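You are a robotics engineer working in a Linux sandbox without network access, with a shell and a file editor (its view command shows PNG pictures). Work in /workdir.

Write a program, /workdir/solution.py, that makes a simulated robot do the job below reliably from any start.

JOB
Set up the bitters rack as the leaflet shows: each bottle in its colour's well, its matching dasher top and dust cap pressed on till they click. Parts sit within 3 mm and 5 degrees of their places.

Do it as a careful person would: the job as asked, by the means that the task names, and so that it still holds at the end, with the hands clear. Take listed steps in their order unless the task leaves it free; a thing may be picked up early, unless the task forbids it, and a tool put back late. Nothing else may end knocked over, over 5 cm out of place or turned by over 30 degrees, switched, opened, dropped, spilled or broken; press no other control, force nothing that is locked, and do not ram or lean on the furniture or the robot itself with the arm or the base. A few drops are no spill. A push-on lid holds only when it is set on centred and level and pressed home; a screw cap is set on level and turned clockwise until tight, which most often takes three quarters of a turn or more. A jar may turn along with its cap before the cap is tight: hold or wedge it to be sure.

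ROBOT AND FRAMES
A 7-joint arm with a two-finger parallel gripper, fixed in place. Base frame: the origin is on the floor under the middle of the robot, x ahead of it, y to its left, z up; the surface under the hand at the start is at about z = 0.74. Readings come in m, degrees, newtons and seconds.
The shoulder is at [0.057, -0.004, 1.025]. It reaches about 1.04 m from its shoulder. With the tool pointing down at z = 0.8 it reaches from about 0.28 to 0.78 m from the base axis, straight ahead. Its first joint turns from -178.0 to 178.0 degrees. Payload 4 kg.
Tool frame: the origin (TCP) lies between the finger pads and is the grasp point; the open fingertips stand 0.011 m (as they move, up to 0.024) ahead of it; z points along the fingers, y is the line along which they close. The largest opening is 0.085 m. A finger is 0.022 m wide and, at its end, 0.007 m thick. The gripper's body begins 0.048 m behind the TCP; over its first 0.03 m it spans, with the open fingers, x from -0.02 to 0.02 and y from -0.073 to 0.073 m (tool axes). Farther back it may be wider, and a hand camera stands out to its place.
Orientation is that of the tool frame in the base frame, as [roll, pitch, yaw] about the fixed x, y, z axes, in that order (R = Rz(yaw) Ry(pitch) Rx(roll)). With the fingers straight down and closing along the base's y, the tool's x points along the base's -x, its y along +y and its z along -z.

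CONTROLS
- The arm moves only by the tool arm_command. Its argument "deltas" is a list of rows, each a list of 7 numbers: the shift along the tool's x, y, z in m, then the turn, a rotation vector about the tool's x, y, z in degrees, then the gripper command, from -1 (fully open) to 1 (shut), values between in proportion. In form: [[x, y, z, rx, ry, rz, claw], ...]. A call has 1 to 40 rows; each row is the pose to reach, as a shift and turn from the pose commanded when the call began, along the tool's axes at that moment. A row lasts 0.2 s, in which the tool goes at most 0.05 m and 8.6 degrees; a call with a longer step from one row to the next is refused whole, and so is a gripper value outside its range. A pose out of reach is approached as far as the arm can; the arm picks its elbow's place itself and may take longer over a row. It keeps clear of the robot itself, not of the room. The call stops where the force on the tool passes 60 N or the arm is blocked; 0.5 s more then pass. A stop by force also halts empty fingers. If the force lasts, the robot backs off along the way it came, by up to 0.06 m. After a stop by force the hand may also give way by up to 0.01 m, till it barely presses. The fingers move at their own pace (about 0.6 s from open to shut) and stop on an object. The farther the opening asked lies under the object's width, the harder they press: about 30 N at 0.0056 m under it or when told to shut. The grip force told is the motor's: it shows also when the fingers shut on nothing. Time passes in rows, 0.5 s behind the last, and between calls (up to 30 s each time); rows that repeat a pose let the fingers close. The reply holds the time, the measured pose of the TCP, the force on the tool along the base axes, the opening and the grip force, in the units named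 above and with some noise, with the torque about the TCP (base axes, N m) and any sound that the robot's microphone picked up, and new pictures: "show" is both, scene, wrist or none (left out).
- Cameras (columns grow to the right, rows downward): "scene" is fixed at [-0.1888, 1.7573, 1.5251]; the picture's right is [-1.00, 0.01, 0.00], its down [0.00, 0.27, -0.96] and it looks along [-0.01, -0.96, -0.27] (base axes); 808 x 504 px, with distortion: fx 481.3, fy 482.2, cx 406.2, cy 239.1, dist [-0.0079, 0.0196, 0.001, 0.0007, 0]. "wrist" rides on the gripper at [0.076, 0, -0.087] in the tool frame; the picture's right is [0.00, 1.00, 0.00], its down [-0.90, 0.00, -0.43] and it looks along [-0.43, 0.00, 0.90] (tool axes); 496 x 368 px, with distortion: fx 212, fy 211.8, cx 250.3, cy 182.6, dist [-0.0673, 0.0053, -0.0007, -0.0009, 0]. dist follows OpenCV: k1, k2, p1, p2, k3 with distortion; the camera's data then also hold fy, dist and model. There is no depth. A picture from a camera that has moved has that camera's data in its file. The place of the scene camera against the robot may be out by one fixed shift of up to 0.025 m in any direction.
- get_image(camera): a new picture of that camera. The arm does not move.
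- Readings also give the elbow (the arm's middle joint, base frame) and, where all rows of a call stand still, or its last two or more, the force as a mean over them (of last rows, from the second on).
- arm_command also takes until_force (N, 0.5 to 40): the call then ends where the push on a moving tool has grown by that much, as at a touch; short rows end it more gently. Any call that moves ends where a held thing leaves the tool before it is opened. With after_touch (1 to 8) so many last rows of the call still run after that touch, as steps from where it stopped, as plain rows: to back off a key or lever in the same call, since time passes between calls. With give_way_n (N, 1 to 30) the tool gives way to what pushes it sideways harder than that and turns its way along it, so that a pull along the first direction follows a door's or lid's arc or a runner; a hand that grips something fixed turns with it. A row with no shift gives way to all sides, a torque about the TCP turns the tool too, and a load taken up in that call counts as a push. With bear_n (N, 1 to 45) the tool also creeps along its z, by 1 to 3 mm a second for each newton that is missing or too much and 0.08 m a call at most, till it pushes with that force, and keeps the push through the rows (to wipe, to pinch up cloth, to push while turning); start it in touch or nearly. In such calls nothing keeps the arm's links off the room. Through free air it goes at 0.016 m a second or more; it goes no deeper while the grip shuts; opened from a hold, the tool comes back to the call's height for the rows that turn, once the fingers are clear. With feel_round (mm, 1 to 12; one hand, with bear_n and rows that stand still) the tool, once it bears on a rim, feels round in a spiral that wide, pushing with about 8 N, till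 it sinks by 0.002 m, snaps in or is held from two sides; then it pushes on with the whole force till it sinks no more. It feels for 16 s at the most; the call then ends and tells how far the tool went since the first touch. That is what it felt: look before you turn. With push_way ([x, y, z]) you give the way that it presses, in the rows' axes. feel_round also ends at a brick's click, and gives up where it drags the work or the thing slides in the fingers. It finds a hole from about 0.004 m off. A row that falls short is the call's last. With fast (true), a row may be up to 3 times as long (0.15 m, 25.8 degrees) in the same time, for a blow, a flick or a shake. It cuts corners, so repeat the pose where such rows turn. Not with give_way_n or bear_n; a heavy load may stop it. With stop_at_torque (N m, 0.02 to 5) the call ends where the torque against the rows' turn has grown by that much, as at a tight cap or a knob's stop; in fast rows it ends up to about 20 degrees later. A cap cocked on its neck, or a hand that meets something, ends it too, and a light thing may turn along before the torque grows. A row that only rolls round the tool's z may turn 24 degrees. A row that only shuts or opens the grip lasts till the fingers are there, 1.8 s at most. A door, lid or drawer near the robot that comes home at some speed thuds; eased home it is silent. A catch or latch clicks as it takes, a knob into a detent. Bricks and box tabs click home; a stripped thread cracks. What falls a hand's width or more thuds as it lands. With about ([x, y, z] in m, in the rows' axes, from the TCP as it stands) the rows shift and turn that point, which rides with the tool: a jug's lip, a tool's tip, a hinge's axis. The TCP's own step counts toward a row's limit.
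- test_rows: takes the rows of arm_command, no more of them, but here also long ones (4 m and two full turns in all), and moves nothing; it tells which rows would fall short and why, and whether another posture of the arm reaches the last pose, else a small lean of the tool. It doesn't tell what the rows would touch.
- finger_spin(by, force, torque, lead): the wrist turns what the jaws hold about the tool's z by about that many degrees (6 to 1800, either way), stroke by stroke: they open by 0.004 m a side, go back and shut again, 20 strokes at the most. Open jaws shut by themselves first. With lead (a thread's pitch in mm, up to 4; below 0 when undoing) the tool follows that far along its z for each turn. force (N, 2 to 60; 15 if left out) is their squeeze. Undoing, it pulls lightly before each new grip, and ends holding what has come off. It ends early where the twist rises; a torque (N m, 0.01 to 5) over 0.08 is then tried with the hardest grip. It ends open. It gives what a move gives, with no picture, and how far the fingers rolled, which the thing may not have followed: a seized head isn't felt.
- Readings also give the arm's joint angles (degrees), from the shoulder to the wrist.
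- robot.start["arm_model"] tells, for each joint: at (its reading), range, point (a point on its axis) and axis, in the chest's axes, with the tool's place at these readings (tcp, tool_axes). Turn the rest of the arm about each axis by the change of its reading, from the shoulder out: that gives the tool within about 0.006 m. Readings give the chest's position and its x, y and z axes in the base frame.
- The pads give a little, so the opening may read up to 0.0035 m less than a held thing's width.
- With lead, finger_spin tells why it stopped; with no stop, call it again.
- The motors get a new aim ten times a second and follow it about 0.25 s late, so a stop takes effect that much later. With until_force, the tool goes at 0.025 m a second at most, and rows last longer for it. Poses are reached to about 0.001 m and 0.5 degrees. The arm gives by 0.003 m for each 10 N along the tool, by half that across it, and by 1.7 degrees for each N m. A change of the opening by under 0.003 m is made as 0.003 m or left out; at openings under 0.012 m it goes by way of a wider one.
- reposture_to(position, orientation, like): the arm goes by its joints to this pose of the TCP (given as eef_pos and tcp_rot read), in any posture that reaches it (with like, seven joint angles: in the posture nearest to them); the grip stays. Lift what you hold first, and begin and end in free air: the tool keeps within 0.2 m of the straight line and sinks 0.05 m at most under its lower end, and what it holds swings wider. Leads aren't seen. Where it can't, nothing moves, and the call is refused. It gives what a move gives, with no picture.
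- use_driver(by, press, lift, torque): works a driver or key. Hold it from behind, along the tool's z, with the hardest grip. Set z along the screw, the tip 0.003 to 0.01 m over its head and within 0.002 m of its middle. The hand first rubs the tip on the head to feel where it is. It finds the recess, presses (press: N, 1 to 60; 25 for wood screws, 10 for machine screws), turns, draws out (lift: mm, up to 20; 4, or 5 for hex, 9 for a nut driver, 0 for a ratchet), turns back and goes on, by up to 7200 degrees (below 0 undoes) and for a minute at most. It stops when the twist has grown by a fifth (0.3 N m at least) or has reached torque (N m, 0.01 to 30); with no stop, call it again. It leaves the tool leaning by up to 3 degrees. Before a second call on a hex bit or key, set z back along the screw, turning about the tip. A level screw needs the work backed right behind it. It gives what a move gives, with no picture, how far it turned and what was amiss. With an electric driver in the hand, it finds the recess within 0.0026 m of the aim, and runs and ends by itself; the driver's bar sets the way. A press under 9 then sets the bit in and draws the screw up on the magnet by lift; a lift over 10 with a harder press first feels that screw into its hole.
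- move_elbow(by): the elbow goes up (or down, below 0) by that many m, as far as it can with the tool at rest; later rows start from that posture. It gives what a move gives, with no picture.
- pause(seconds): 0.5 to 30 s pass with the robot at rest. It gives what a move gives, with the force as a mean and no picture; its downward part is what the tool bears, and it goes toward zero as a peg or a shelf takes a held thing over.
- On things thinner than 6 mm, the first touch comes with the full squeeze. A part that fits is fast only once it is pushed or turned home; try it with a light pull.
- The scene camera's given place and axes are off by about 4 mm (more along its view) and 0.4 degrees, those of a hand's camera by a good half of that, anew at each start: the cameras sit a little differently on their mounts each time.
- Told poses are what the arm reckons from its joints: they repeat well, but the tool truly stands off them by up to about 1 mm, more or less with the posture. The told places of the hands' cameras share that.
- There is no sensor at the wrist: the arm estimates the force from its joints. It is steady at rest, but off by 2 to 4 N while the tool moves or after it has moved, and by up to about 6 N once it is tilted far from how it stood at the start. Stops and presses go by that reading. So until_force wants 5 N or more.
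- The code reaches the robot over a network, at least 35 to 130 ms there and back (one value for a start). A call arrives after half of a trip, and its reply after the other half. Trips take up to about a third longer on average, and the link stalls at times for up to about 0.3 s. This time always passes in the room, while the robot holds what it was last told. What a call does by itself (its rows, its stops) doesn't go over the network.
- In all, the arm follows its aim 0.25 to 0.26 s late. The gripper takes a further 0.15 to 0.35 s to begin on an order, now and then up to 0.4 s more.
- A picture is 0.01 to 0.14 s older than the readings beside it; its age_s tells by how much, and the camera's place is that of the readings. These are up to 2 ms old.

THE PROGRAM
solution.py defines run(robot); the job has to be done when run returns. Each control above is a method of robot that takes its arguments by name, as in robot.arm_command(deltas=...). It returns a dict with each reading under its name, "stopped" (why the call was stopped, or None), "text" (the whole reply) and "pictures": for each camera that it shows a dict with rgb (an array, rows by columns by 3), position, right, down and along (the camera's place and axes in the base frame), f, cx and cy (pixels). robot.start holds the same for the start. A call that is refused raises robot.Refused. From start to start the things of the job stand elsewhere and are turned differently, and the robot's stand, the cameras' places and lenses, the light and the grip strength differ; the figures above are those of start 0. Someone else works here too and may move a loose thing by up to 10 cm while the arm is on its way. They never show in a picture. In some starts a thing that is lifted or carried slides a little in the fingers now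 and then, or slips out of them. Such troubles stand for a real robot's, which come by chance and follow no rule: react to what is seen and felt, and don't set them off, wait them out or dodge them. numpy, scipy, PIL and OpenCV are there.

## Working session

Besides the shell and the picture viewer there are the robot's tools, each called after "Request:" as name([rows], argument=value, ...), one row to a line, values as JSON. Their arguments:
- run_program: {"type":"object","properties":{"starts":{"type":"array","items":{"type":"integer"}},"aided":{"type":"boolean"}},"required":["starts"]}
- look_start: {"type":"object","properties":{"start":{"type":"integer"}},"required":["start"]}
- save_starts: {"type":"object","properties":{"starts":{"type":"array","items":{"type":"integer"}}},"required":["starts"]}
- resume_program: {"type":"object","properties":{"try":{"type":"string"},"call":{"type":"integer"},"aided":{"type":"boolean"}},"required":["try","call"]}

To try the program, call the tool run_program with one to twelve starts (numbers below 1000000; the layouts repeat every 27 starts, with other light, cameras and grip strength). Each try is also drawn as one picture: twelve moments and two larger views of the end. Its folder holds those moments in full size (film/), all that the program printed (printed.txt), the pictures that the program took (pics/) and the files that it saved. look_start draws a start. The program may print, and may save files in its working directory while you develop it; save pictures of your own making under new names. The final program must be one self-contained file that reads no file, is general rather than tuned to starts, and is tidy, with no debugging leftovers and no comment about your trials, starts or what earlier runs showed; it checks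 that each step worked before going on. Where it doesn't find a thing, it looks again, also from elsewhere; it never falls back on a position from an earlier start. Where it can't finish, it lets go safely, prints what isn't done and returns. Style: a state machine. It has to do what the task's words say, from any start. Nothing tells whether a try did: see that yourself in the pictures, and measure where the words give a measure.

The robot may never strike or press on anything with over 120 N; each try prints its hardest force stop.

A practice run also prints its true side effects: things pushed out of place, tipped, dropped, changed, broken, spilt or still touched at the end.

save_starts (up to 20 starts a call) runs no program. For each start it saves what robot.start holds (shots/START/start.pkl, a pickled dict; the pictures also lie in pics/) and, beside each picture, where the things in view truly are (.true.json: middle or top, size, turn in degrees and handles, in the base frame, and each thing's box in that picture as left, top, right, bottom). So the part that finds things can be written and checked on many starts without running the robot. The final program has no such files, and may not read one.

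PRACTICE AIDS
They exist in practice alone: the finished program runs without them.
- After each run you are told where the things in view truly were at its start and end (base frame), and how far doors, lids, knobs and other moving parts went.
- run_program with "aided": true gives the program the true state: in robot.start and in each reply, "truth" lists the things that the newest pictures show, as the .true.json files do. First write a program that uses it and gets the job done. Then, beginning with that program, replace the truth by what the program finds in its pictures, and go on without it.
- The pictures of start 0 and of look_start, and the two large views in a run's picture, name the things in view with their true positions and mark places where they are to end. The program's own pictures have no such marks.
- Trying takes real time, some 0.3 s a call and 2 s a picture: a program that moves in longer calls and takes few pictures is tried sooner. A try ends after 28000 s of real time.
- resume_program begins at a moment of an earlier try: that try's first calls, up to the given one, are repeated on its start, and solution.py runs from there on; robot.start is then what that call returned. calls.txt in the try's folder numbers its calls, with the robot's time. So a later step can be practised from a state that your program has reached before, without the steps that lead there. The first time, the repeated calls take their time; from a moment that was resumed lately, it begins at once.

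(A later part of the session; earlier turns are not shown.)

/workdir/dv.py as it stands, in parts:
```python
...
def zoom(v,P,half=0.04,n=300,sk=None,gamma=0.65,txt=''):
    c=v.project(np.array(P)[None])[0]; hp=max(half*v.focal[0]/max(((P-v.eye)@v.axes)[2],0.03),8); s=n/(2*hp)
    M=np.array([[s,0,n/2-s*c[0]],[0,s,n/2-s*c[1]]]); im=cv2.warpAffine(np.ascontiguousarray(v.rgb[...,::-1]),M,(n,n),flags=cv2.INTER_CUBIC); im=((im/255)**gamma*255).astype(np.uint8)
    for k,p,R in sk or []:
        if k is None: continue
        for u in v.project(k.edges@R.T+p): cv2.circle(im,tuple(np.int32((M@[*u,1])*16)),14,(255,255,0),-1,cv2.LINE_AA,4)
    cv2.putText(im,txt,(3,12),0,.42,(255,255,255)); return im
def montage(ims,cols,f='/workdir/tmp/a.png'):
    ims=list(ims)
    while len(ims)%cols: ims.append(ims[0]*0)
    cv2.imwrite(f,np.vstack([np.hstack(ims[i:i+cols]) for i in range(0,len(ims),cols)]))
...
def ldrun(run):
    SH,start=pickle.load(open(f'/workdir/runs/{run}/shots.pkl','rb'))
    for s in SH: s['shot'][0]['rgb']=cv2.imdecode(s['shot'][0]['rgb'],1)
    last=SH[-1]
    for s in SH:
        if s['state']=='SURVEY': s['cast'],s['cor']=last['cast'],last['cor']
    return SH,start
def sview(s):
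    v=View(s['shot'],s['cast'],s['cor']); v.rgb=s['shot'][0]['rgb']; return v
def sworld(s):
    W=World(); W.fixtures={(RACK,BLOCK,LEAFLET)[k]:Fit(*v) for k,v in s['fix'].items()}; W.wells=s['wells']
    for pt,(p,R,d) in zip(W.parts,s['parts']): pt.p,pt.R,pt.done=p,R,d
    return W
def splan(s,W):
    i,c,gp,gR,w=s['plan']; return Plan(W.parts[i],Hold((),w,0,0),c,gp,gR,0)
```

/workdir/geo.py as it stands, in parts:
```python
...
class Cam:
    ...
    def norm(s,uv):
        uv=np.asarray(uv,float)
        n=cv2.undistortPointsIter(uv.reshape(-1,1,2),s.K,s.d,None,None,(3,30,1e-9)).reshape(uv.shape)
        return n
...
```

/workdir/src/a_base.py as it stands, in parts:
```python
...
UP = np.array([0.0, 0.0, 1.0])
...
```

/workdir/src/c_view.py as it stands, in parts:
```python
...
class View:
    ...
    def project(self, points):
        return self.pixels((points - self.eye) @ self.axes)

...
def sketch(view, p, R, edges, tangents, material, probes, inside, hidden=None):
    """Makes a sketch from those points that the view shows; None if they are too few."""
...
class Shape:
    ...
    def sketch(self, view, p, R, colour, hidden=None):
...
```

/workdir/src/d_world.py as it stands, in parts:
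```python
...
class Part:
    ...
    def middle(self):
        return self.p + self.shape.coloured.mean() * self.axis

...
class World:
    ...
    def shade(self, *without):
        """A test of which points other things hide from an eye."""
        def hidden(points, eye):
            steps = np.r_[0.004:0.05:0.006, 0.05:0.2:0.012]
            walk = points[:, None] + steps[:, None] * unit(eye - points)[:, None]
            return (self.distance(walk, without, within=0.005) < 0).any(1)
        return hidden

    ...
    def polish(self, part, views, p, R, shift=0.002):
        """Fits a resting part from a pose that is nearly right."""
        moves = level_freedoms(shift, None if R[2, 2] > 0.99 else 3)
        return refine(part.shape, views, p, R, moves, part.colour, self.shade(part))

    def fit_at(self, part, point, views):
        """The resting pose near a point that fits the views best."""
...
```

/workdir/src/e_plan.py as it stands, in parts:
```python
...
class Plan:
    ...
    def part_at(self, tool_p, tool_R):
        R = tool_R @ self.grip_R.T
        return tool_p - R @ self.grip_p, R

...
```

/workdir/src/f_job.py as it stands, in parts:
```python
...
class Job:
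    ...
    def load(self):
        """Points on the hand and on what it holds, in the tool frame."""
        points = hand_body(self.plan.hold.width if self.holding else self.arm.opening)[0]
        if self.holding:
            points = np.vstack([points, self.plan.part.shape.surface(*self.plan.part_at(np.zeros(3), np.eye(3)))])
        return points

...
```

```bash
cd /workdir; cat > lg.sh <<'E'
# lg.sh run from to
awk "/#$2 /,/#$3 /" /workdir/runs/$1/log.txt | grep -v "^  cpu\|^   [a-z]\|^  cor" | sed 's/^ *//; s/, /,/g' | cut -c1-${4:-135}
E
sh lg.sh 012_start34 141 145; echo; sh lg.sh 012_start33 54 67; echo; sh lg.sh 012_start33 91 98;echo; sh lg.sh 012_start15 56 63; grep "cpu" runs/012_start15/printed.txt | cut -c600-
```

```text
#141 t278.5 p[0.6278,-0.0432,0.9755] w0.0255 F[-0.4,1.0,-2.2] q[-30,54,0,64,-53,94,126]   
ALIGN orange dasher top
#142 t279.7 p[0.6282,-0.0433,0.9541] w0.0255 F[0.9,0.7,-1.5] q[-30,55,0,65,-53,93,127]   
#143 t280.5 p[0.6282,-0.0433,0.9542] w0.0255 F[0.8,0.6,-1.6] q[-30,55,0,65,-53,93,127]   
shot 33
fit dasher top d[0.2,-0.2,-2.7] a1.0 e0.55 m0.24 err[0.1,0.3,-1.9] tilt 0.8/0
fit dasher top d[0.2,-0.0,-3.1] a1.2 e0.55 m0.26 err[0.2,0.5,-2.3] tilt 0.9/0
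SET_DOWN orange dasher top
#144 t282.0 p[0.628,-0.0435,0.9753] w0.0255 F[0.6,0.6,-2.4] q[-30,54,0,64,-53,94,125]   
#145 t284.4 p[0.4928,0.0996,1.001] w0.0255 F[1.9,-0.1,-1.1] q[-3,28,-1,84,-23,80,104]   

#54 t128.5 p[0.6064,-0.0417,0.7689] w0.0231 F[1.3,0.0,0.5] q[-5,44,-1,102,5,20,61]   
#55 t129.9 p[0.6065,-0.0417,0.7691] w0.0147 F[1.4,-0.0,0.7] q[-5,44,-1,102,5,20,61]   
CARRY orange dasher top
#56 t132.1 p[0.6065,-0.0406,0.9228] w0.0144 F[0.4,-0.3,-1.3] q[-5,29,-2,94,3,43,64]   
#57 t137.2 p[0.497,0.0031,0.922] w0.0144 F[1.2,-0.3,0.6] q[11,23,1,104,18,51,-21]   
#58 t138.2 p[0.497,0.0031,0.922] w0.0144 F[1.3,-0.3,0.6] q[11,23,1,104,18,51,-20]   
SET_DOWN orange dasher top
#59 t139.1 p[0.4957,0.0041,0.9224] w0.0147 F[2.0,0.5,0.7] q[11,23,1,104,18,51,-21]   
#60 t141.0 p[0.4972,0.0034,0.7944] w0.0 F[-0.5,-1.0,0.9] q[14,37,5,112,23,31,-29] STOP:7: the held thing left the tool; the commande {'
#61 t143.3 p[0.497,0.0034,0.7648] w0.0 F[0.9,0.9,2.1] q[15,40,6,113,24,26,-31] STOP:9: the force on the tool changed by as much a {'sto
RECOVER orange dasher top
#62 t144.5 p[0.4974,0.0032,0.7663] w0.0231 F[0.6,-0.6,2.9] q[15,40,6,113,24,26,-30]   
LOSE orange dasher top [0.497,0.003,0.766]
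#63 t146.6 p[0.4974,0.0033,0.7663] w0.0231 F[0.6,-0.7,3.0] q[15,40,6,113,24,26,-30]   
CHOOSE 
SEARCH 
#64 t148.8 p[0.4967,0.0038,0.9202] w0.0228 F[1.7,-0.9,1.0] q[12,23,1,104,18,51,-20]   
#65 t150.2 p[0.4968,0.0037,0.9201] w0.0849 F[1.7,-0.9,1.0] q[12,23,1,104,18,51,-20]   
#66 t151.0 p[0.4968,0.0037,0.9201] w0.0849 F[1.7,-0.9,1.0] q[12,23,1,104,18,51,-20]   
shot 16
CHOOSE 
plan green bottle cost 0.2 beta 0 w 0.0236 open 0.048 spot None
APPROACH green bottle
#67 t156.7 p[0.4968,0.0037,0.9201] w0.048 F[1.7,-0.8,1.0] q[12,23,1,104,18,51,-20]   

#91 t196.0 p[0.4256,0.0913,0.8983] w0.0477 F[0.8,-0.2,0.4] q[13,20,-1,112,0,48,-14]   
#92 t198.2 p[0.4255,0.0915,0.8681] w0.0477 F[1.7,0.6,0.8] q[13,23,-1,114,1,42,-14]   
#93 t200.1 p[0.4256,0.0916,0.8679] w0.024 F[1.1,0.1,0.9] q[13,23,-1,115,0,42,-14]   
CARRY orange bottle
#94 t201.3 p[0.4259,0.0918,0.9562] w0.0 F[1.8,0.8,0.4] q[13,15,-1,107,0,58,-14] STOP:4: the held thing left the tool; the commande {'st
RECOVER orange bottle
#95 t202.8 p[0.4263,0.092,0.956] w0.0477 F[2.0,-0.2,0.5] q[13,15,-1,107,0,58,-14]   
LOSE orange bottle [0.426,0.092,0.956]
#96 t204.8 p[0.4263,0.0919,0.956] w0.0477 F[1.7,-0.3,0.4] q[13,15,-1,107,0,58,-14]   
CHOOSE 
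SEARCH 
#97 t206.1 p[0.4263,0.0919,0.956] w0.0852 F[1.7,-0.3,0.5] q[13,15,-1,107,0,58,-14]   
#98 t206.8 p[0.4263,0.0919,0.956] w0.0852 F[1.7,-0.3,0.4] q[13,15,-1,107,0,58,-14]   

#56 t121.9 p[0.7147,-0.1775,0.8677] w0.0476 F[0.7,0.2,1.6] q[-15,61,0,38,0,81,15]   
#57 t123.6 p[0.7147,-0.1775,0.868] w0.0244 F[0.6,0.2,1.6] q[-15,61,0,38,0,81,15]   
CARRY yellow bottle
#58 t124.9 p[0.7141,-0.1777,0.9082] w0.0 F[-0.5,1.3,0.4] q[-15,60,1,33,0,87,15] STOP:3: the held thing left the tool; the commande {'st
#59 t126.8 p[0.6797,-0.1687,1.0312] w0.0 F[0.0,2.6,1.2] q[-15,53,1,26,0,101,15]   
RECOVER yellow bottle
#60 t128.2 p[0.6798,-0.1686,1.0309] w0.0476 F[-0.0,2.5,1.1] q[-15,53,1,26,0,101,15]   
LOSE yellow bottle [0.68,-0.169,1.031]
#61 t130.3 p[0.6798,-0.1686,1.031] w0.0476 F[-0.0,2.4,1.1] q[-15,53,1,26,0,101,15]   
CHOOSE 
SEARCH 
#62 t131.7 p[0.6804,-0.1676,1.0312] w0.0851 F[-0.1,2.4,1.6] q[-15,53,1,26,0,101,15]   
#63 t132.5 p[0.6804,-0.1676,1.0313] w0.0851 F[-0.1,2.5,1.7] q[-15,53,1,26,0,101,15]   
; APPROACH>CHOOSE@199; CHOOSE>SEARCH@199; lose green bottle in APPROACH; APPROACH>CHOOSE@211; CHOOSE>SEARCH@2
```

```bash
cd /workdir; for r in 012_start15 012_start37; do grep -B3 "LOSE" runs/$r/log.txt | grep "LOSE\|shot" | sed 's/^ *//' | tr '\n' ' ' | cut -c1-1200; echo; done;  grep "plan " runs/012_start15/log.txt | tail -7; tail -12 runs/012_start15/log.txt | cut -c1-120
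```

```text
LOSE yellow bottle [0.68, -0.169, 1.031] shot 25 LOSE green bottle [0.821, -0.176, 0.74] shot 30 LOSE green bottle [0.821, -0.177, 0.74] shot 34 LOSE green bottle [0.821, -0.177, 0.74] shot 42 LOSE green bottle [0.821, -0.177, 0.74] shot 46 LOSE green bottle [0.821, -0.176, 0.74] shot 50 LOSE green bottle [0.822, -0.177, 0.74] shot 54 LOSE green bottle [0.821, -0.177, 0.74] shot 58 LOSE green bottle [0.821, -0.177, 0.74] shot 62 LOSE green bottle [0.821, -0.177, 0.74] 

shot 19 LOSE orange bottle [0.855, -0.045, 0.74] shot 23 LOSE yellow bottle [0.842, 0.346, 0.74] shot 31 LOSE yellow bottle [0.842, 0.346, 0.74] shot 35 LOSE yellow bottle [0.842, 0.346, 0.74] shot 39 LOSE yellow bottle [0.843, 0.345, 0.74] shot 43 LOSE yellow bottle [0.843, 0.346, 0.74] shot 47 LOSE yellow bottle [0.843, 0.346, 0.74] shot 51 LOSE yellow bottle [0.842, 0.346, 0.74] shot 55 LOSE yellow bottle [0.842, 0.346, 0.74] shot 69 LOSE green dasher top [0.78, -0.109, 0.753] shot 72 LOSE green dasher top [0.783, -0.109, 0.754] shot 101 LOSE purple dust cap [0.384, -0.342, 0.74] 

  plan purple dust cap cost 0.4 beta 0 w 0.016 open 0.040 spot None
  plan purple dust cap cost 0.4 beta 0 w 0.016 open 0.040 spot None
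  plan purple dust cap cost 0.4 beta 0 w 0.016 open 0.040 spot None
  plan purple dust cap cost 0.4 beta 0 w 0.016 open 0.040 spot None
  plan purple dust cap cost 0.4 beta 0 w 0.016 open 0.040 spot None
  plan purple dust cap cost 0.4 beta 0 w 0.016 open 0.040 spot None
  plan purple dust cap cost 0.4 beta 0 w 0.016 open 0.040 spot None
    #546 t1000.1 p[0.339, -0.3794, 0.9688] w0.04 F[-0.7, 2.6, 0.5] q[-55, 26, -2, 87, 1, 67, 113]   
    #547 t1006.5 p[0.3527, -0.428, 1.0299] w0.0395 F[0.5, 1.3, 0.5] q[-54, 13, 3, 101, -1, 39, 1]   
    #548 t1007.5 p[0.3522, -0.4283, 1.0298] w0.0395 F[0.3, 1.4, 0.5] q[-54, 13, 3, 101, -2, 40, 2]   
    #549 t1008.5 p[0.3532, -0.4272, 1.0299] w0.04 F[0.0, 1.4, 1.3] q[-54, 13, 3, 101, -2, 40, 2]   
    #550 t1009.2 p[0.3532, -0.4272, 1.0299] w0.04 F[0.2, 1.2, 1.3] q[-54, 13, 3, 101, -2, 40, 2]   
  shot 123
    #551 t1010.8 p[0.4596, -0.3309, 1.03] w0.04 F[0.3, 1.6, 0.6] q[-42, 13, -3, 101, 2, 40, -1]   
    #552 t1011.6 p[0.4591, -0.3312, 1.03] w0.04 F[0.2, 1.6, 0.6] q[-42, 13, -3, 101, 2, 40, -1]   
  shot 124
  cpu 0.4
FINISH purple dust cap
  cpu 0.0
```

```bash
cd /workdir; grep -n "plan purple dust cap" runs/012_start15/log.txt | head -2; awk '/plan purple dust cap/{n++} n==1' runs/012_start15/log.txt | grep -v "^  cpu\|^   [a-z]\|^  cor" | sed 's/^ *//; s/, /,/g' | cut -c1-135 | head -20; grep "#60 " runs/012_start33/log.txt | cut -c100-500; awk '/shot 100/,/shot 104/' runs/012_start37/log.txt | grep -v "#\|cpu\|^   [a-z]\|^  cor" | cut -c1-140; grep -A3 "shot 69\|shot 72" runs/012_start37/log.txt | cut -c1-140
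cat > sh_ap.py <<'E'
from dv import *
ims=[]; C={}
for a in sys.argv[1:]:
    run,i,*h=a.split(':'); SH=C.setdefault(run,None) or ldrun(run)[0]; C[run]=SH; s=SH[int(i)]; v=sview(s); W=sworld(s); pl=splan(s,W); pt=pl.part; sk=[]
    if s['holding']: p,R=pl.part_at(v.tool_p,v.tool_R)
    elif pt.p is not None: p,R=pt.p,pt.R
    else: p=None
    if p is None: ims.append(cv2.resize(v.rgb[...,::-1],(400,400))); continue
    ims.append(zoom(v,p+pt.shape.coloured.mean()*R[:,2],float(h[0]) if h else 0.07,400,[(pt.shape.sketch(v,p,R,pt.colour,W.shade(pt)),p,R)],txt=f"{a} {s['state']}"))
montage(ims,3)
E
python3 sh_ap.py 012_start34:33:0.035 012_start15:25 012_start37:19 012_start37:69 012_start37:72 012_start37:101
```

```text
834:  plan purple dust cap cost 0.4 beta 0 w 0.016 open 0.040 spot None
985:  plan purple dust cap cost 0.4 beta 0 w 0.016 open 0.040 spot None
plan purple dust cap cost 0.4 beta 0 w 0.016 open 0.040 spot None
APPROACH purple dust cap
#322 t599.0 p[0.454,-0.4847,0.981] w0.0501 F[0.0,-2.0,-2.7] q[-40,52,3,129,-19,-94,-2]   
#323 t600.1 p[0.4541,-0.4847,0.9809] w0.04 F[-0.0,-2.1,-2.6] q[-40,52,3,129,-19,-94,-2]   
#324 t606.0 p[0.4307,-0.5357,0.9946] w0.04 F[0.4,-0.7,-0.2] q[-56,26,0,102,-3,6,28]   
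#325 t611.3 p[0.3019,-0.6285,0.9614] w0.04 F[-0.6,1.8,2.4] q[-69,59,0,27,0,95,69]   
#326 t612.3 p[0.3011,-0.6282,0.9615] w0.04 F[-1.0,1.6,2.2] q[-69,59,0,26,0,96,69]   
#327 t613.1 p[0.3011,-0.6282,0.9615] w0.04 F[-1.2,1.6,2.5] q[-69,59,0,26,0,96,69]   
shot 83
observe True d[-1.1,0.9,0.0] a0.0 err[0.0,0.8,0.0] tilt 0.0/0
#328 t615.5 p[0.3056,-0.6385,0.8358] w0.04 F[0.2,1.7,1.8] q[-69,64,0,39,0,78,70]   
#329 t616.3 p[0.3056,-0.6387,0.8363] w0.04 F[0.4,1.6,1.8] q[-69,64,0,39,0,78,70]   
shot 84
observe True d[-0.1,-0.6,0.0] a0.0 err[-0.1,0.2,0.0] tilt 0.0/0
GRASP purple dust cap
#330 t617.6 p[0.305,-0.6396,0.8247] w0.04 F[0.3,2.5,2.6] q[-69,64,0,39,0,76,69]   
#331 t619.5 p[0.3053,-0.6398,0.7961] w0.04 F[-0.4,1.6,2.7] q[-69,66,0,41,0,73,69]   
#332 t620.7 p[0.305,-0.6399,0.7962] w0.016 F[-1.3,1.1,1.9] q[-69,66,0,41,0,73,69]   
CARRY purple dust cap
#333 t621.9 p[0.3052,-0.6396,0.8354] w0.016 F[-0.4,0.3,0.9] q[-69,64,0,38,0,78,69]   
P:7: the held thing left the tool; the commande {'stopped in row 7': 'the held thing left the tool; the commanded pose is now the measured one'} 
  shot 100
  observe True d[0.4, -0.3, 0.0] a0.0 err[-0.3, 0.5, 0.0] tilt 0.0/0
  shot 101
  observe False d[0.0, 0.0, 0.0] a0.0 err[0.7, -68.5, 0.0] tilt 0.0/0
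  LOSE purple dust cap [0.384, -0.342, 0.74]
CHOOSE 
SEARCH 
  shot 102
CHOOSE 
  plan purple dust cap cost 0.5 beta 0 w 0.016 open 0.040 spot None
APPROACH purple dust cap
  shot 103
  observe True d[1.2, -1.2, 0.0] a0.0 err[0.0, 0.6, 0.0] tilt 0.0/0
  shot 104
  shot 69
  observe False d[0.0, 0.0, 0.0] a0.0 err[-0.1, 1.3, 0.0] tilt 90.0/90
  LOSE green dasher top [0.78, -0.109, 0.753]
  cpu 5.0
--
  shot 72
  observe False d[0.0, 0.0, 0.0] a0.0 err[3.6, 1.5, -0.3] tilt 113.0/90
  LOSE green dasher top [0.783, -0.109, 0.754]
  cpu 4.7
```

View /workdir/tmp/a.png

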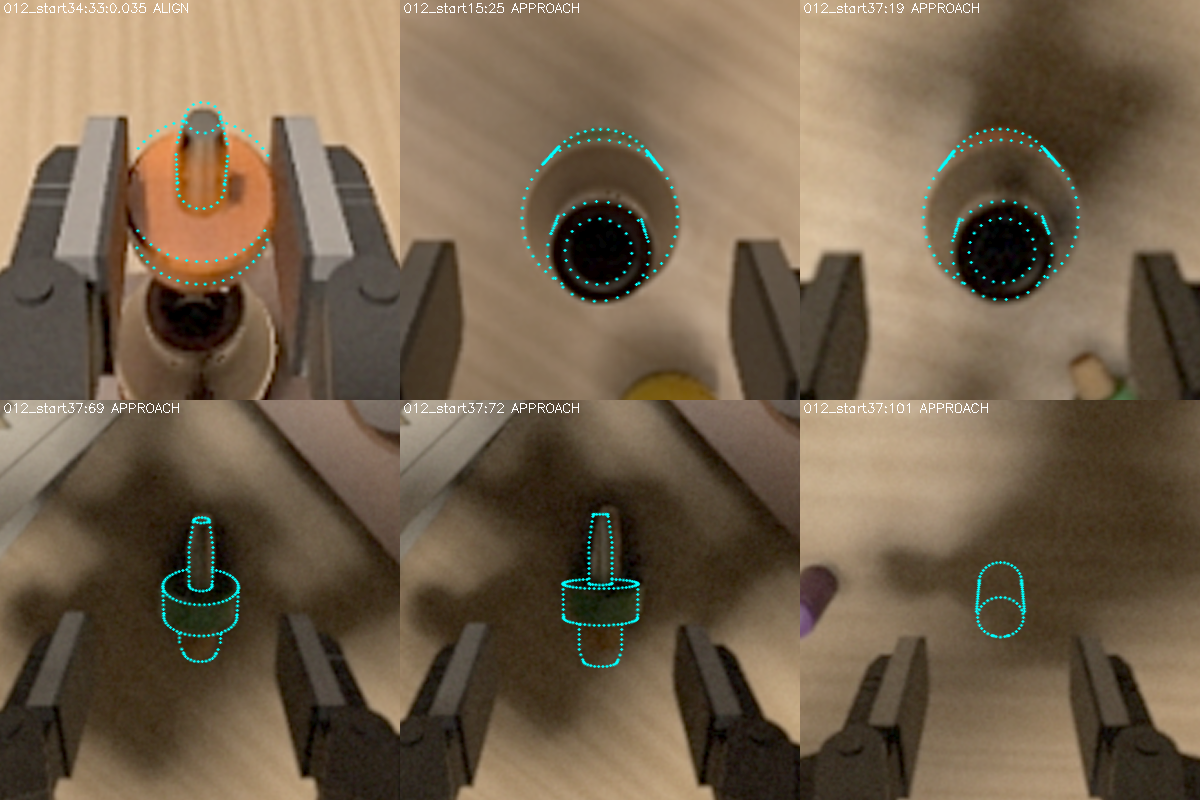

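```bash
cd /workdir; awk '/plan purple dust cap/{n++} n==1' runs/012_start15/log.txt | grep -v "^  cpu\|^   [a-z]\|^  cor" | sed 's/^ *//; s/, /,/g' | cut -c1-135 | sed -n '24,50p'; grep -h "LOSE\|>" runs/012_start37/log.txt | tail -5; grep "plan purple dust\|RECOVER\|SET_DOWN" runs/012_start37/log.txt
cat > q.py <<'E'
from dv import *
for run,i in (('012_start37',68),('012_start37',69),('012_start37',72),('012_start37',101),('012_start37',19),('012_start15',25)):
    s=ldrun(run)[0][i]; v=sview(s); W=sworld(s); pt=splan(s,W).part
    f=W.polish(pt,[v],pt.p,pt.R); g=W.fit_at(pt,pt.middle,[v]); u=v.project(pt.middle[None]+0.012*UP)[0].astype(int)
    print(run,i,pt,'%.2f %.2f | %.2f %.2f'%(f.edges,f.material,g.edges,g.material),v.rgb[u[1]-2:u[1]+3,u[0]-2:u[0]+3].mean((0,1)),v.rgb[u[1]-2:u[1]+3,u[0]+30:u[0]+35].mean((0,1)),v.rgb[u[1]-4:u[1]+5,u[0]+30:u[0]+39].std((0,1)),np.percentile(v.rgb.max(-1),85))
s=ldrun('012_start34')[0][33]; v=sview(s); W=sworld(s); p,R=splan(s,W).part_at(v.tool_p,v.tool_R); u=v.project((p+R@[0,0,0.006]+0.008*v.tool_R[:,1])[None])[0].astype(int); c=v.rgb[u[1]-2:u[1]+3,u[0]-2:u[0]+3].mean((0,1)); print(c,np.log(c[::2]+4)-np.log(c[1]+4)-s['cast'])
E
python3 q.py
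```

```text
#336 t626.7 p[0.4087,-0.5526,0.9729] w0.0157 F[0.9,1.4,0.6] q[-58,54,0,35,0,92,58]   
#337 t627.5 p[0.4089,-0.5524,0.9729] w0.0157 F[0.8,1.3,0.8] q[-58,54,0,35,0,92,58]   
shot 85
fit dust cap d[-0.5,0.1,0.7] a1.1 e0.66 m0.21 err[-1.0,0.7,-0.6] tilt 1.1/1
fit dust cap d[-0.5,0.0,0.6] a1.2 e0.67 m0.21 err[-1.1,0.7,-0.7] tilt 1.2/1
SET_DOWN purple dust cap
#338 t631.5 p[0.3402,-0.38,0.9734] w0.0157 F[0.0,1.2,1.1] q[-54,26,-1,87,0,68,114]   
#339 t632.5 p[0.3401,-0.3804,0.9736] w0.0157 F[-0.4,0.8,1.7] q[-54,26,-1,86,0,68,113]   
#340 t634.6 p[0.3403,-0.3799,0.7982] w0.0157 F[-1.0,2.8,3.4] q[-55,40,-1,100,1,40,113]   
#341 t636.8 p[0.3403,-0.3797,0.7712] w0.0157 F[-1.4,1.2,4.1] q[-55,43,-2,101,1,37,113] STOP:8: the force on the tool changed by as much
#342 t638.0 p[0.3404,-0.3797,0.7712] w0.0403 F[-1.1,0.9,3.6] q[-55,43,-2,101,1,37,113]   
#343 t639.4 p[0.3403,-0.3797,0.8112] w0.0403 F[-0.4,1.3,0.8] q[-55,39,-2,99,1,42,113]   
#344 t640.2 p[0.3403,-0.3798,0.8113] w0.0403 F[-0.4,1.2,0.8] q[-55,39,-2,99,1,42,113]   
shot 86
CHOOSE 
plan orange dust cap cost 0.5 beta 0 w 0.016 open 0.040 spot None
APPROACH orange dust cap
#345 t645.7 p[0.3406,-0.3798,0.9612] w0.0403 F[0.1,2.9,1.0] q[-56,26,-3,88,1,66,113]   
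#346 t649.2 p[0.259,-0.6429,0.9619] w0.0403 F[-0.5,2.8,1.4] q[-72,59,3,25,-2,96,74]   
#347 t650.2 p[0.2597,-0.6436,0.9619] w0.0403 F[-0.5,1.3,1.7] q[-72,59,2,26,-2,95,73]   
#348 t651.0 p[0.2598,-0.6435,0.9619] w0.0403 F[-0.4,1.4,1.8] q[-72,59,2,26,-2,95,73]   
shot 87
observe True d[-0.7,1.0,0.0] a0.0 err[0.4,0.4,0.0] tilt 0.0/0
#349 t654.2 p[0.2666,-0.6695,0.835] w0.0403 F[-0.5,1.4,1.2] q[-72,67,2,31,-2,82,73]   
#350 t655.0 p[0.2666,-0.6694,0.8351] w0.0403 F[-0.5,1.5,0.9] q[-72,67,2,31,-2,82,73]   
shot 88
observe True d[-0.1,0.2,0.0] a0.0 err[0.2,0.5,0.0] tilt 0.0/0
  LOSE yellow bottle [0.842, 0.346, 0.74]
  LOSE yellow bottle [0.842, 0.346, 0.74]
  LOSE green dasher top [0.78, -0.109, 0.753]
  LOSE green dasher top [0.783, -0.109, 0.754]
  LOSE purple dust cap [0.384, -0.342, 0.74]
SET_DOWN green dasher top
  plan purple dust cap cost 0.5 beta 0 w 0.016 open 0.040 spot None
SET_DOWN purple dust cap
  plan purple dust cap cost 0.4 beta 0 w 0.016 open 0.040 spot None
  plan purple dust cap cost 0.5 beta 0 w 0.016 open 0.040 spot None
SET_DOWN purple dust cap
  plan purple dust cap cost 0.4 beta 0 w 0.016 open 0.040 spot None
SET_DOWN purple dust cap
  plan purple dust cap cost 0.4 beta 0 w 0.016 open 0.040 spot None
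SET_DOWN purple dust cap
  plan purple dust cap cost 0.4 beta 0 w 0.016 open 0.040 spot None
012_start37 68 green dasher top 0.36 0.57 | 0.36 0.57 [16.12 25.72  9.08] [65.76 50.32 33.36] [3.0338 2.6189 2.5421] 184.0
012_start37 69 green dasher top 0.40 0.25 | 0.40 0.25 [13.08 18.04  6.76] [31.84 21.12 10.36] [5.3767 4.2918 2.71  ] 155.0
012_start37 72 green dasher top 0.30 0.13 | 0.39 0.18 [10.68 13.88  4.36] [38.24 26.68 14.28] [7.1922 5.962  5.182 ] 152.0
012_start37 101 purple dust cap 0.11 0.00 | 0.24 0.00 [41.64 29.92 15.96] [39.8 27.6 14.4] [2.8662 2.5142 2.2151] 162.0
012_start37 19 orange bottle 0.56 0.20 | 0.56 0.20 [24.12 16.8  10.28] [77.32 60.88 43.96] [9.7755 8.3175 7.0641] 170.0
012_start15 25 green bottle 0.57 0.01 | 0.57 0.01 [30.84 20.2  12.96] [130.2  101.52  75.76] [5.0263 4.3284 3.4659] 151.0
[147.88  70.4   33.28] [ 0.7176 -0.7272]
```

```bash
cd /workdir; cat > q.py <<'E'
from dv import *
for run in ('012_start34','012_start33','012_start37'):
    C=pickle.load(open(f'runs/{run}/cmd.pkl','rb')); c=None; E=[];N=[]; prev=None; L=[]
    for k,d,p0,R0,p,R,st,state,n in C:
        if k=='swing': c=d; since=0
        elif c is not None:
            cR=c[1]@Rotation.from_rotvec(d[3:],degrees=True).as_matrix(); c=(c[0]+c[1]@d[:3],cR); since+=1
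            tgt=p0+R0@d[:3]
            if not st and np.abs(d[:3]).max()>0: E.append(np.r_[p-tgt,p-c[0],np.linalg.norm(d[:3])]*1e3); L.append((state,since,E[-1].round(1)))
        if st: c=None
    E=np.array(E); print(run,len(E),'vs target',E[:,:3].std(0),E[:,:3].mean(0),'vs commanded',E[:,3:6].std(0),E[:,3:6].mean(0))
    s=E[:,6]<45; print('  short',s.sum(),E[s,:6].std(0))
for l in L[40:56]: print(l)
E
python3 q.py
```

```text
012_start34 114 vs target [0.4456 0.4237 0.5135] [-0.0376  0.0782  0.0238] vs commanded [0.2962 0.3233 0.3362] [-0.1034  0.0783 -0.0129]
  short 78 [0.4053 0.4315 0.5191 0.2849 0.3255 0.3341]
012_start33 126 vs target [0.4256 0.4489 0.4809] [-0.0176  0.0355 -0.0463] vs commanded [0.3008 0.3121 0.3245] [-0.0761 -0.0012  0.0269]
  short 88 [0.3782 0.4402 0.4051 0.2944 0.3025 0.2906]
012_start37 186 vs target [0.4058 0.4691 0.4734] [-0.0387 -0.0072 -0.0129] vs commanded [0.279  0.3101 0.3261] [-0.0842 -0.0066  0.0163]
  short 129 [0.3568 0.4362 0.4425 0.268  0.3246 0.3272]
('GRASP', 6, array([ 0.2,  0.6, -0.6, -0. ,  0.5,  0.2, 30.5]))
('CARRY', 8, array([-0.5, -0.6, -1. , -0.4, -0.1, -0.8, 40. ]))
('CARRY', 9, array([ -0.5,  -0.9,  -0.1,  -0.4,  -0.3,  -0.8, 130.7]))
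('CARRY', 1, array([-0.1,  0.1,  0.2, -0.2, -0.1,  0.1,  0.2]))
('ALIGN', 2, array([  0.2,   0.7,  -0.1,   0.2,   0.2,  -0. , 103.2]))
('INSERT', 4, array([-0.4,  0. ,  0. , -0. ,  0.3,  0.2, 12.5]))
('APPROACH', 1, array([-0.1, -0.1, -0.1, -0.1,  0.1, -0.3,  0.2]))
('SEARCH', 1, array([-0.2, -0.1, -0.8, -0.4, -0.2, -0.4,  0.5]))
('SEARCH', 2, array([ 0.8,  0.1,  0.1,  0.3, -0.1, -0.3,  0.8]))
('SEARCH', 4, array([  0.6,   0.6,   1.2,  -0.1,   0.1,  -0.3, 274.3]))
('APPROACH', 1, array([-0.2, -0.3,  0.2, -0.3, -0.3, -0.2,  0.4]))
('SEARCH', 1, array([-0.1,  0.1, -0.1, -0.6,  0.2, -0.3,  0.6]))
('SEARCH', 2, array([ 0.3, -0.7,  0.2, -0.3, -0.5, -0.1,  0.2]))
('SEARCH', 4, array([  0.3,  -0.3,  -1.2,   0. ,  -0.6,   0.1, 273.8]))
('APPROACH', 1, array([ 0.2, -0.8, -0.3,  0.1, -0.4, -0.1,  0.4]))
('SEARCH', 1, array([ 0.1,  0. , -0.1, -0.1, -0. ,  0.3,  0.4]))
```

```bash
cd /workdir && wc -l src/*.py devlog.py && cat src/a_base.py src/b_hand.py
```

```text
  187 src/a_base.py
   49 src/b_hand.py
  323 src/c_view.py
  380 src/d_world.py
  286 src/e_plan.py
  440 src/f_job.py
   78 devlog.py
 1743 total
"""Sets up the bitters rack: bottles into their wells, then dasher tops, then dust caps.

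Everything is found with the wrist camera, by fitting outlines of the known parts to its
pictures. Grasps and paths are checked against a model of what was found.
"""
import copy
import itertools
from dataclasses import dataclass, replace
from enum import Enum, auto

import cv2
import numpy as np
from scipy.optimize import linear_sum_assignment
from scipy.spatial.transform import Rotation

# ---------------------------------------------------------------------------- geometry

UP = np.array([0.0, 0.0, 1.0])


def unit(v):
    v = np.asarray(v, float)
    return v / (np.linalg.norm(v, axis=-1, keepdims=True) + 1e-12)


def turn(axis, degrees):
    """Rotation matrices about a coordinate axis (0, 1 or 2), one for each angle."""
    a = np.radians(np.asarray(degrees, float))
    i, j = (axis + 1) % 3, (axis + 2) % 3
    R = np.zeros(a.shape + (3, 3))
    R[..., axis, axis] = 1
    R[..., i, i] = R[..., j, j] = np.cos(a)
    R[..., j, i] = np.sin(a)
    R[..., i, j] = -np.sin(a)
    return R


def heading(degrees):
    """Level unit vectors."""
    return turn(2, degrees)[..., 0]


def bearing(v):
    return np.degrees(np.arctan2(v[..., 1], v[..., 0]))


def wrap(degrees):
    return (degrees + 180) % 360 - 180


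def angle_between(a, b):
    return np.degrees(np.arccos(np.clip(np.sum(unit(a) * unit(b), -1), -1, 1)))


def frame_along(axis, toward=(1.0, 0.013, 0.007)):
    """A rotation whose z is the axis and whose x lies on the side of `toward`."""
    z = unit(axis)
    y = unit(np.cross(z, toward))
    return np.stack([np.cross(y, z), y, z], -1)


def tool_frame(yaw, lean):
    """Fingers down, then swung by `lean` toward `yaw`, the side on which the camera is."""
    return turn(2, yaw) @ turn(1, -np.asarray(lean)) @ np.diag([1.0, -1.0, -1.0])


def transposed(R):
    return np.swapaxes(R, -1, -2)


def rotated(R, v):
    return (R @ np.asarray(v, float)[..., None])[..., 0]


def rotation_vector(R):
    return Rotation.from_matrix(R).as_rotvec(degrees=True)


# ---------------------------------------------------------------------------- the arm

FULL_OPENING = 0.085


class Kinematics:
    """The arm as three links with a spherical wrist; solved with the elbow on top."""

    def __init__(self, start):
        model = start["arm_model"]
        points, axes = np.array(model["point"]), np.array(model["axis"])
        self.shoulder = np.array(start["chest position"]) + [*points[0, :2], points[1, 2]]
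        self.upper = abs((points[3] - points[1]) @ axes[2])
        self.fore = abs((points[5] - points[3]) @ axes[4])
        self.hand = abs((np.array(model["tcp"]) - points[5]) @ axes[6])
        self.low, self.high = np.array(model["range"]).T
        self.low[1] = -6.0  # farther back the elbow meets the robot's mast

    def forward(self, q):
        """Returns the TCP, the tool's axes, the elbow and the wrist."""
        R = turn(2, q[..., 0]) @ turn(1, q[..., 1])
        elbow = self.shoulder + self.upper * R[..., 2]
        R = R @ turn(2, -q[..., 2]) @ turn(1, q[..., 3])
        wrist = elbow + self.fore * R[..., 2]
        R = R @ turn(2, -q[..., 4]) @ turn(1, q[..., 5]) @ turn(2, 180 - q[..., 6])
        return wrist + self.hand * R[..., 2], R, elbow, wrist

    def inverse(self, p, R):
        """Returns joint angles for each pose, and how many degrees they keep from a limit."""
        d = p - self.hand * R[..., 2] - self.shoulder
        span = np.linalg.norm(d, axis=-1)
        cosine = (span ** 2 - self.upper ** 2 - self.fore ** 2) / (2 * self.upper * self.fore)
        bend = np.arccos(np.clip(cosine, -1, 1))
        inner = np.arctan2(self.fore * np.sin(bend), self.upper + self.fore * np.cos(bend))
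        q1, q2, q4 = bearing(d), angle_between(d, UP) - np.degrees(inner), np.degrees(bend)
        W = transposed(turn(2, q1) @ turn(1, q2 + q4)) @ R
        q5, q6 = -bearing(W[..., 2]), angle_between(W[..., 2], UP)
        flip = np.abs(q5) > 90
        q5, q6 = np.where(flip, wrap(q5 + 180), q5), np.where(flip, -q6, q6)
        rest = transposed(turn(2, -q5) @ turn(1, q6)) @ W
        q = np.stack([q1, q2, 0 * q1, q4, q5, q6, wrap(180 - bearing(rest[..., 0]))], -1)
        slack = np.minimum(q - self.low, self.high - q).min(-1)
        return q, np.minimum(slack, q4 - 12)

    def radial(self, p):
        """The level direction from the shoulder to p."""
        return unit((p - self.shoulder) * [1, 1, 0])


class Arm:
    """Moves of the tool in the base frame, with the newest readings."""

    def __init__(self, robot):
        self.robot = robot
        self.kin = Kinematics(robot.start)
        self.opening = FULL_OPENING
        self.clicked = False
        self.read(robot.start)

    def read(self, reply):
        self.reply = reply
        self.p = np.array(reply["eef_pos"], float)
        self.R = Rotation.from_euler("xyz", reply["tcp_rot"], degrees=True).as_matrix()
        self.q = np.array(reply["joint angles"], float)
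        self.force = np.array(reply.get("mean force", reply["wrist_force"]), float)
        self.width = reply["width"]
        self.stopped = reply.get("stopped")
        self.clicked |= "snap" in str(reply.get("heard"))

    def send(self, steps, **options):
        """Runs rows of shift and turn in the tool's axes, at the present opening."""
        claw = float(np.clip(1 - 2 * self.opening / FULL_OPENING, -1, 1))
        rows = [[*map(float, step), claw] for step in steps]
        self.read(self.robot.arm_command(deltas=rows, **options))

    def grip(self, opening):
        if opening != self.opening or abs(self.width - opening) > 0.004:
            self.opening = opening
            self.send([np.zeros(6)])

    def pause(self, seconds):
        self.read(self.robot.pause(seconds=seconds))

    def follow(self, points, frames, rest=1, **options):
        """Goes through closely spaced poses in free air."""
        for first in range(0, len(points), 36):
            part = slice(first, first + 36)
            steps = np.c_[(points[part] - self.p) @ self.R, rotation_vector(self.R.T @ frames[part])]
            self.send([*steps, *[steps[-1]] * rest], **options)
            if self.stopped:
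                return

    def line(self, p, R=None, pace=0.04, rest=1, **options):
        """Goes straight to a pose."""
        spin = np.zeros(3) if R is None else rotation_vector(self.R.T @ R)
        count = int(max(np.linalg.norm(p - self.p) / pace, np.linalg.norm(spin) / 7)) + 1
        share = np.linspace(0, 1, count + 1)[1:, None]
        frames = self.R @ Rotation.from_rotvec(share * spin, degrees=True).as_matrix()
        self.follow(self.p + share * (p - self.p), frames, rest, **options)

    def swing(self, p, R, q):
        """Goes to a pose by the joints; tells whether the robot took the order."""
        angles = Rotation.from_matrix(R).as_euler("xyz", degrees=True)
        try:
            self.read(self.robot.reposture_to(
                position=p.tolist(), orientation=angles.tolist(), like=q.tolist()))
        except self.robot.Refused:
            return False
        return True

# ---------------------------------------------------------------------------- the hand's shape

CAMERA_AT = np.array([0.0758, 0.0, -0.0867])
CAMERA_AXES = np.array([[0, 1, 0], [-0.903, 0, -0.4297], [-0.4297, 0, 0.903]]).T


def fingertip_reach(opening):
    """How far the fingertips stand ahead of the TCP."""
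    return np.sqrt(0.0575 ** 2 - (opening / 2 - 0.0057) ** 2) - 0.033


def slab(half_width, corners, spacing):
    """Points on a prism: a polygon in the tool's y and z, drawn out along x."""
    corners = np.array(corners, float)
    rim = np.vstack([np.linspace(a, b, int(np.linalg.norm(b - a) / spacing) + 1, endpoint=False)
                     for a, b in zip(corners, np.roll(corners, -1, 0))])
    across = np.linspace(-half_width, half_width, int(2 * half_width / spacing) + 2)
    return np.array([[x, y, z] for x in across for y, z in rim])


def hand_solids(opening):
    """The links of both fingers and the palm, as clouds of points in the tool frame."""
    y, tip = opening / 2, fingertip_reach(opening)
    knuckle = np.array([y + 0.0075, tip - 0.0445])
    root = np.array([0.0132, -0.0775])
    side = unit((knuckle - root)[::-1] * [1, -1])
    finger = [
        slab(0.011, [(y, tip), (y + 0.007, tip), (y + 0.014, tip - 0.025), (y + 0.014, tip - 0.04),
                     (y, tip - 0.04)], 0.008),
        slab(0.0135, [(y + 0.014, tip - 0.038), (y + 0.03, tip - 0.047), (y + 0.031, tip - 0.055),
                      (0.069, -0.066 - 0.5 * y), (0.035, -0.09), knuckle], 0.014),
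        slab(0.0195, [knuckle + [-0.004, 0.005], knuckle + 0.006 * side + [0, 0.004],
                      root + 0.006 * side, root - 0.006 * side], 0.02)]
    palm = slab(0.0375, [(-0.03, -0.064), (0.03, -0.064), (0.04, -0.09), (-0.04, -0.09)], 0.02)
    return finger + [cloud * [1, -1, 1] for cloud in finger] + [palm]


def hand_body(opening):
    """Points on the hand and its camera, and the room that each should have."""
    camera = slab(0.033, [(-0.045, -0.075), (0.045, -0.075), (0.045, -0.125), (-0.045, -0.125)], 0.02)
    clouds = hand_solids(opening) + [camera + [0.063, 0, 0]]
    room = [0, 0.002, 0.002, 0, 0.002, 0.002, 0.004, 0.008]
    return np.vstack(clouds), np.repeat(room, [len(cloud) for cloud in clouds])


def lowest_point(p, R, points):
    """How low some points of the tool lie at each pose."""
    return p[..., 2] + (R[..., 2, :] @ points.T).min(-1)
```

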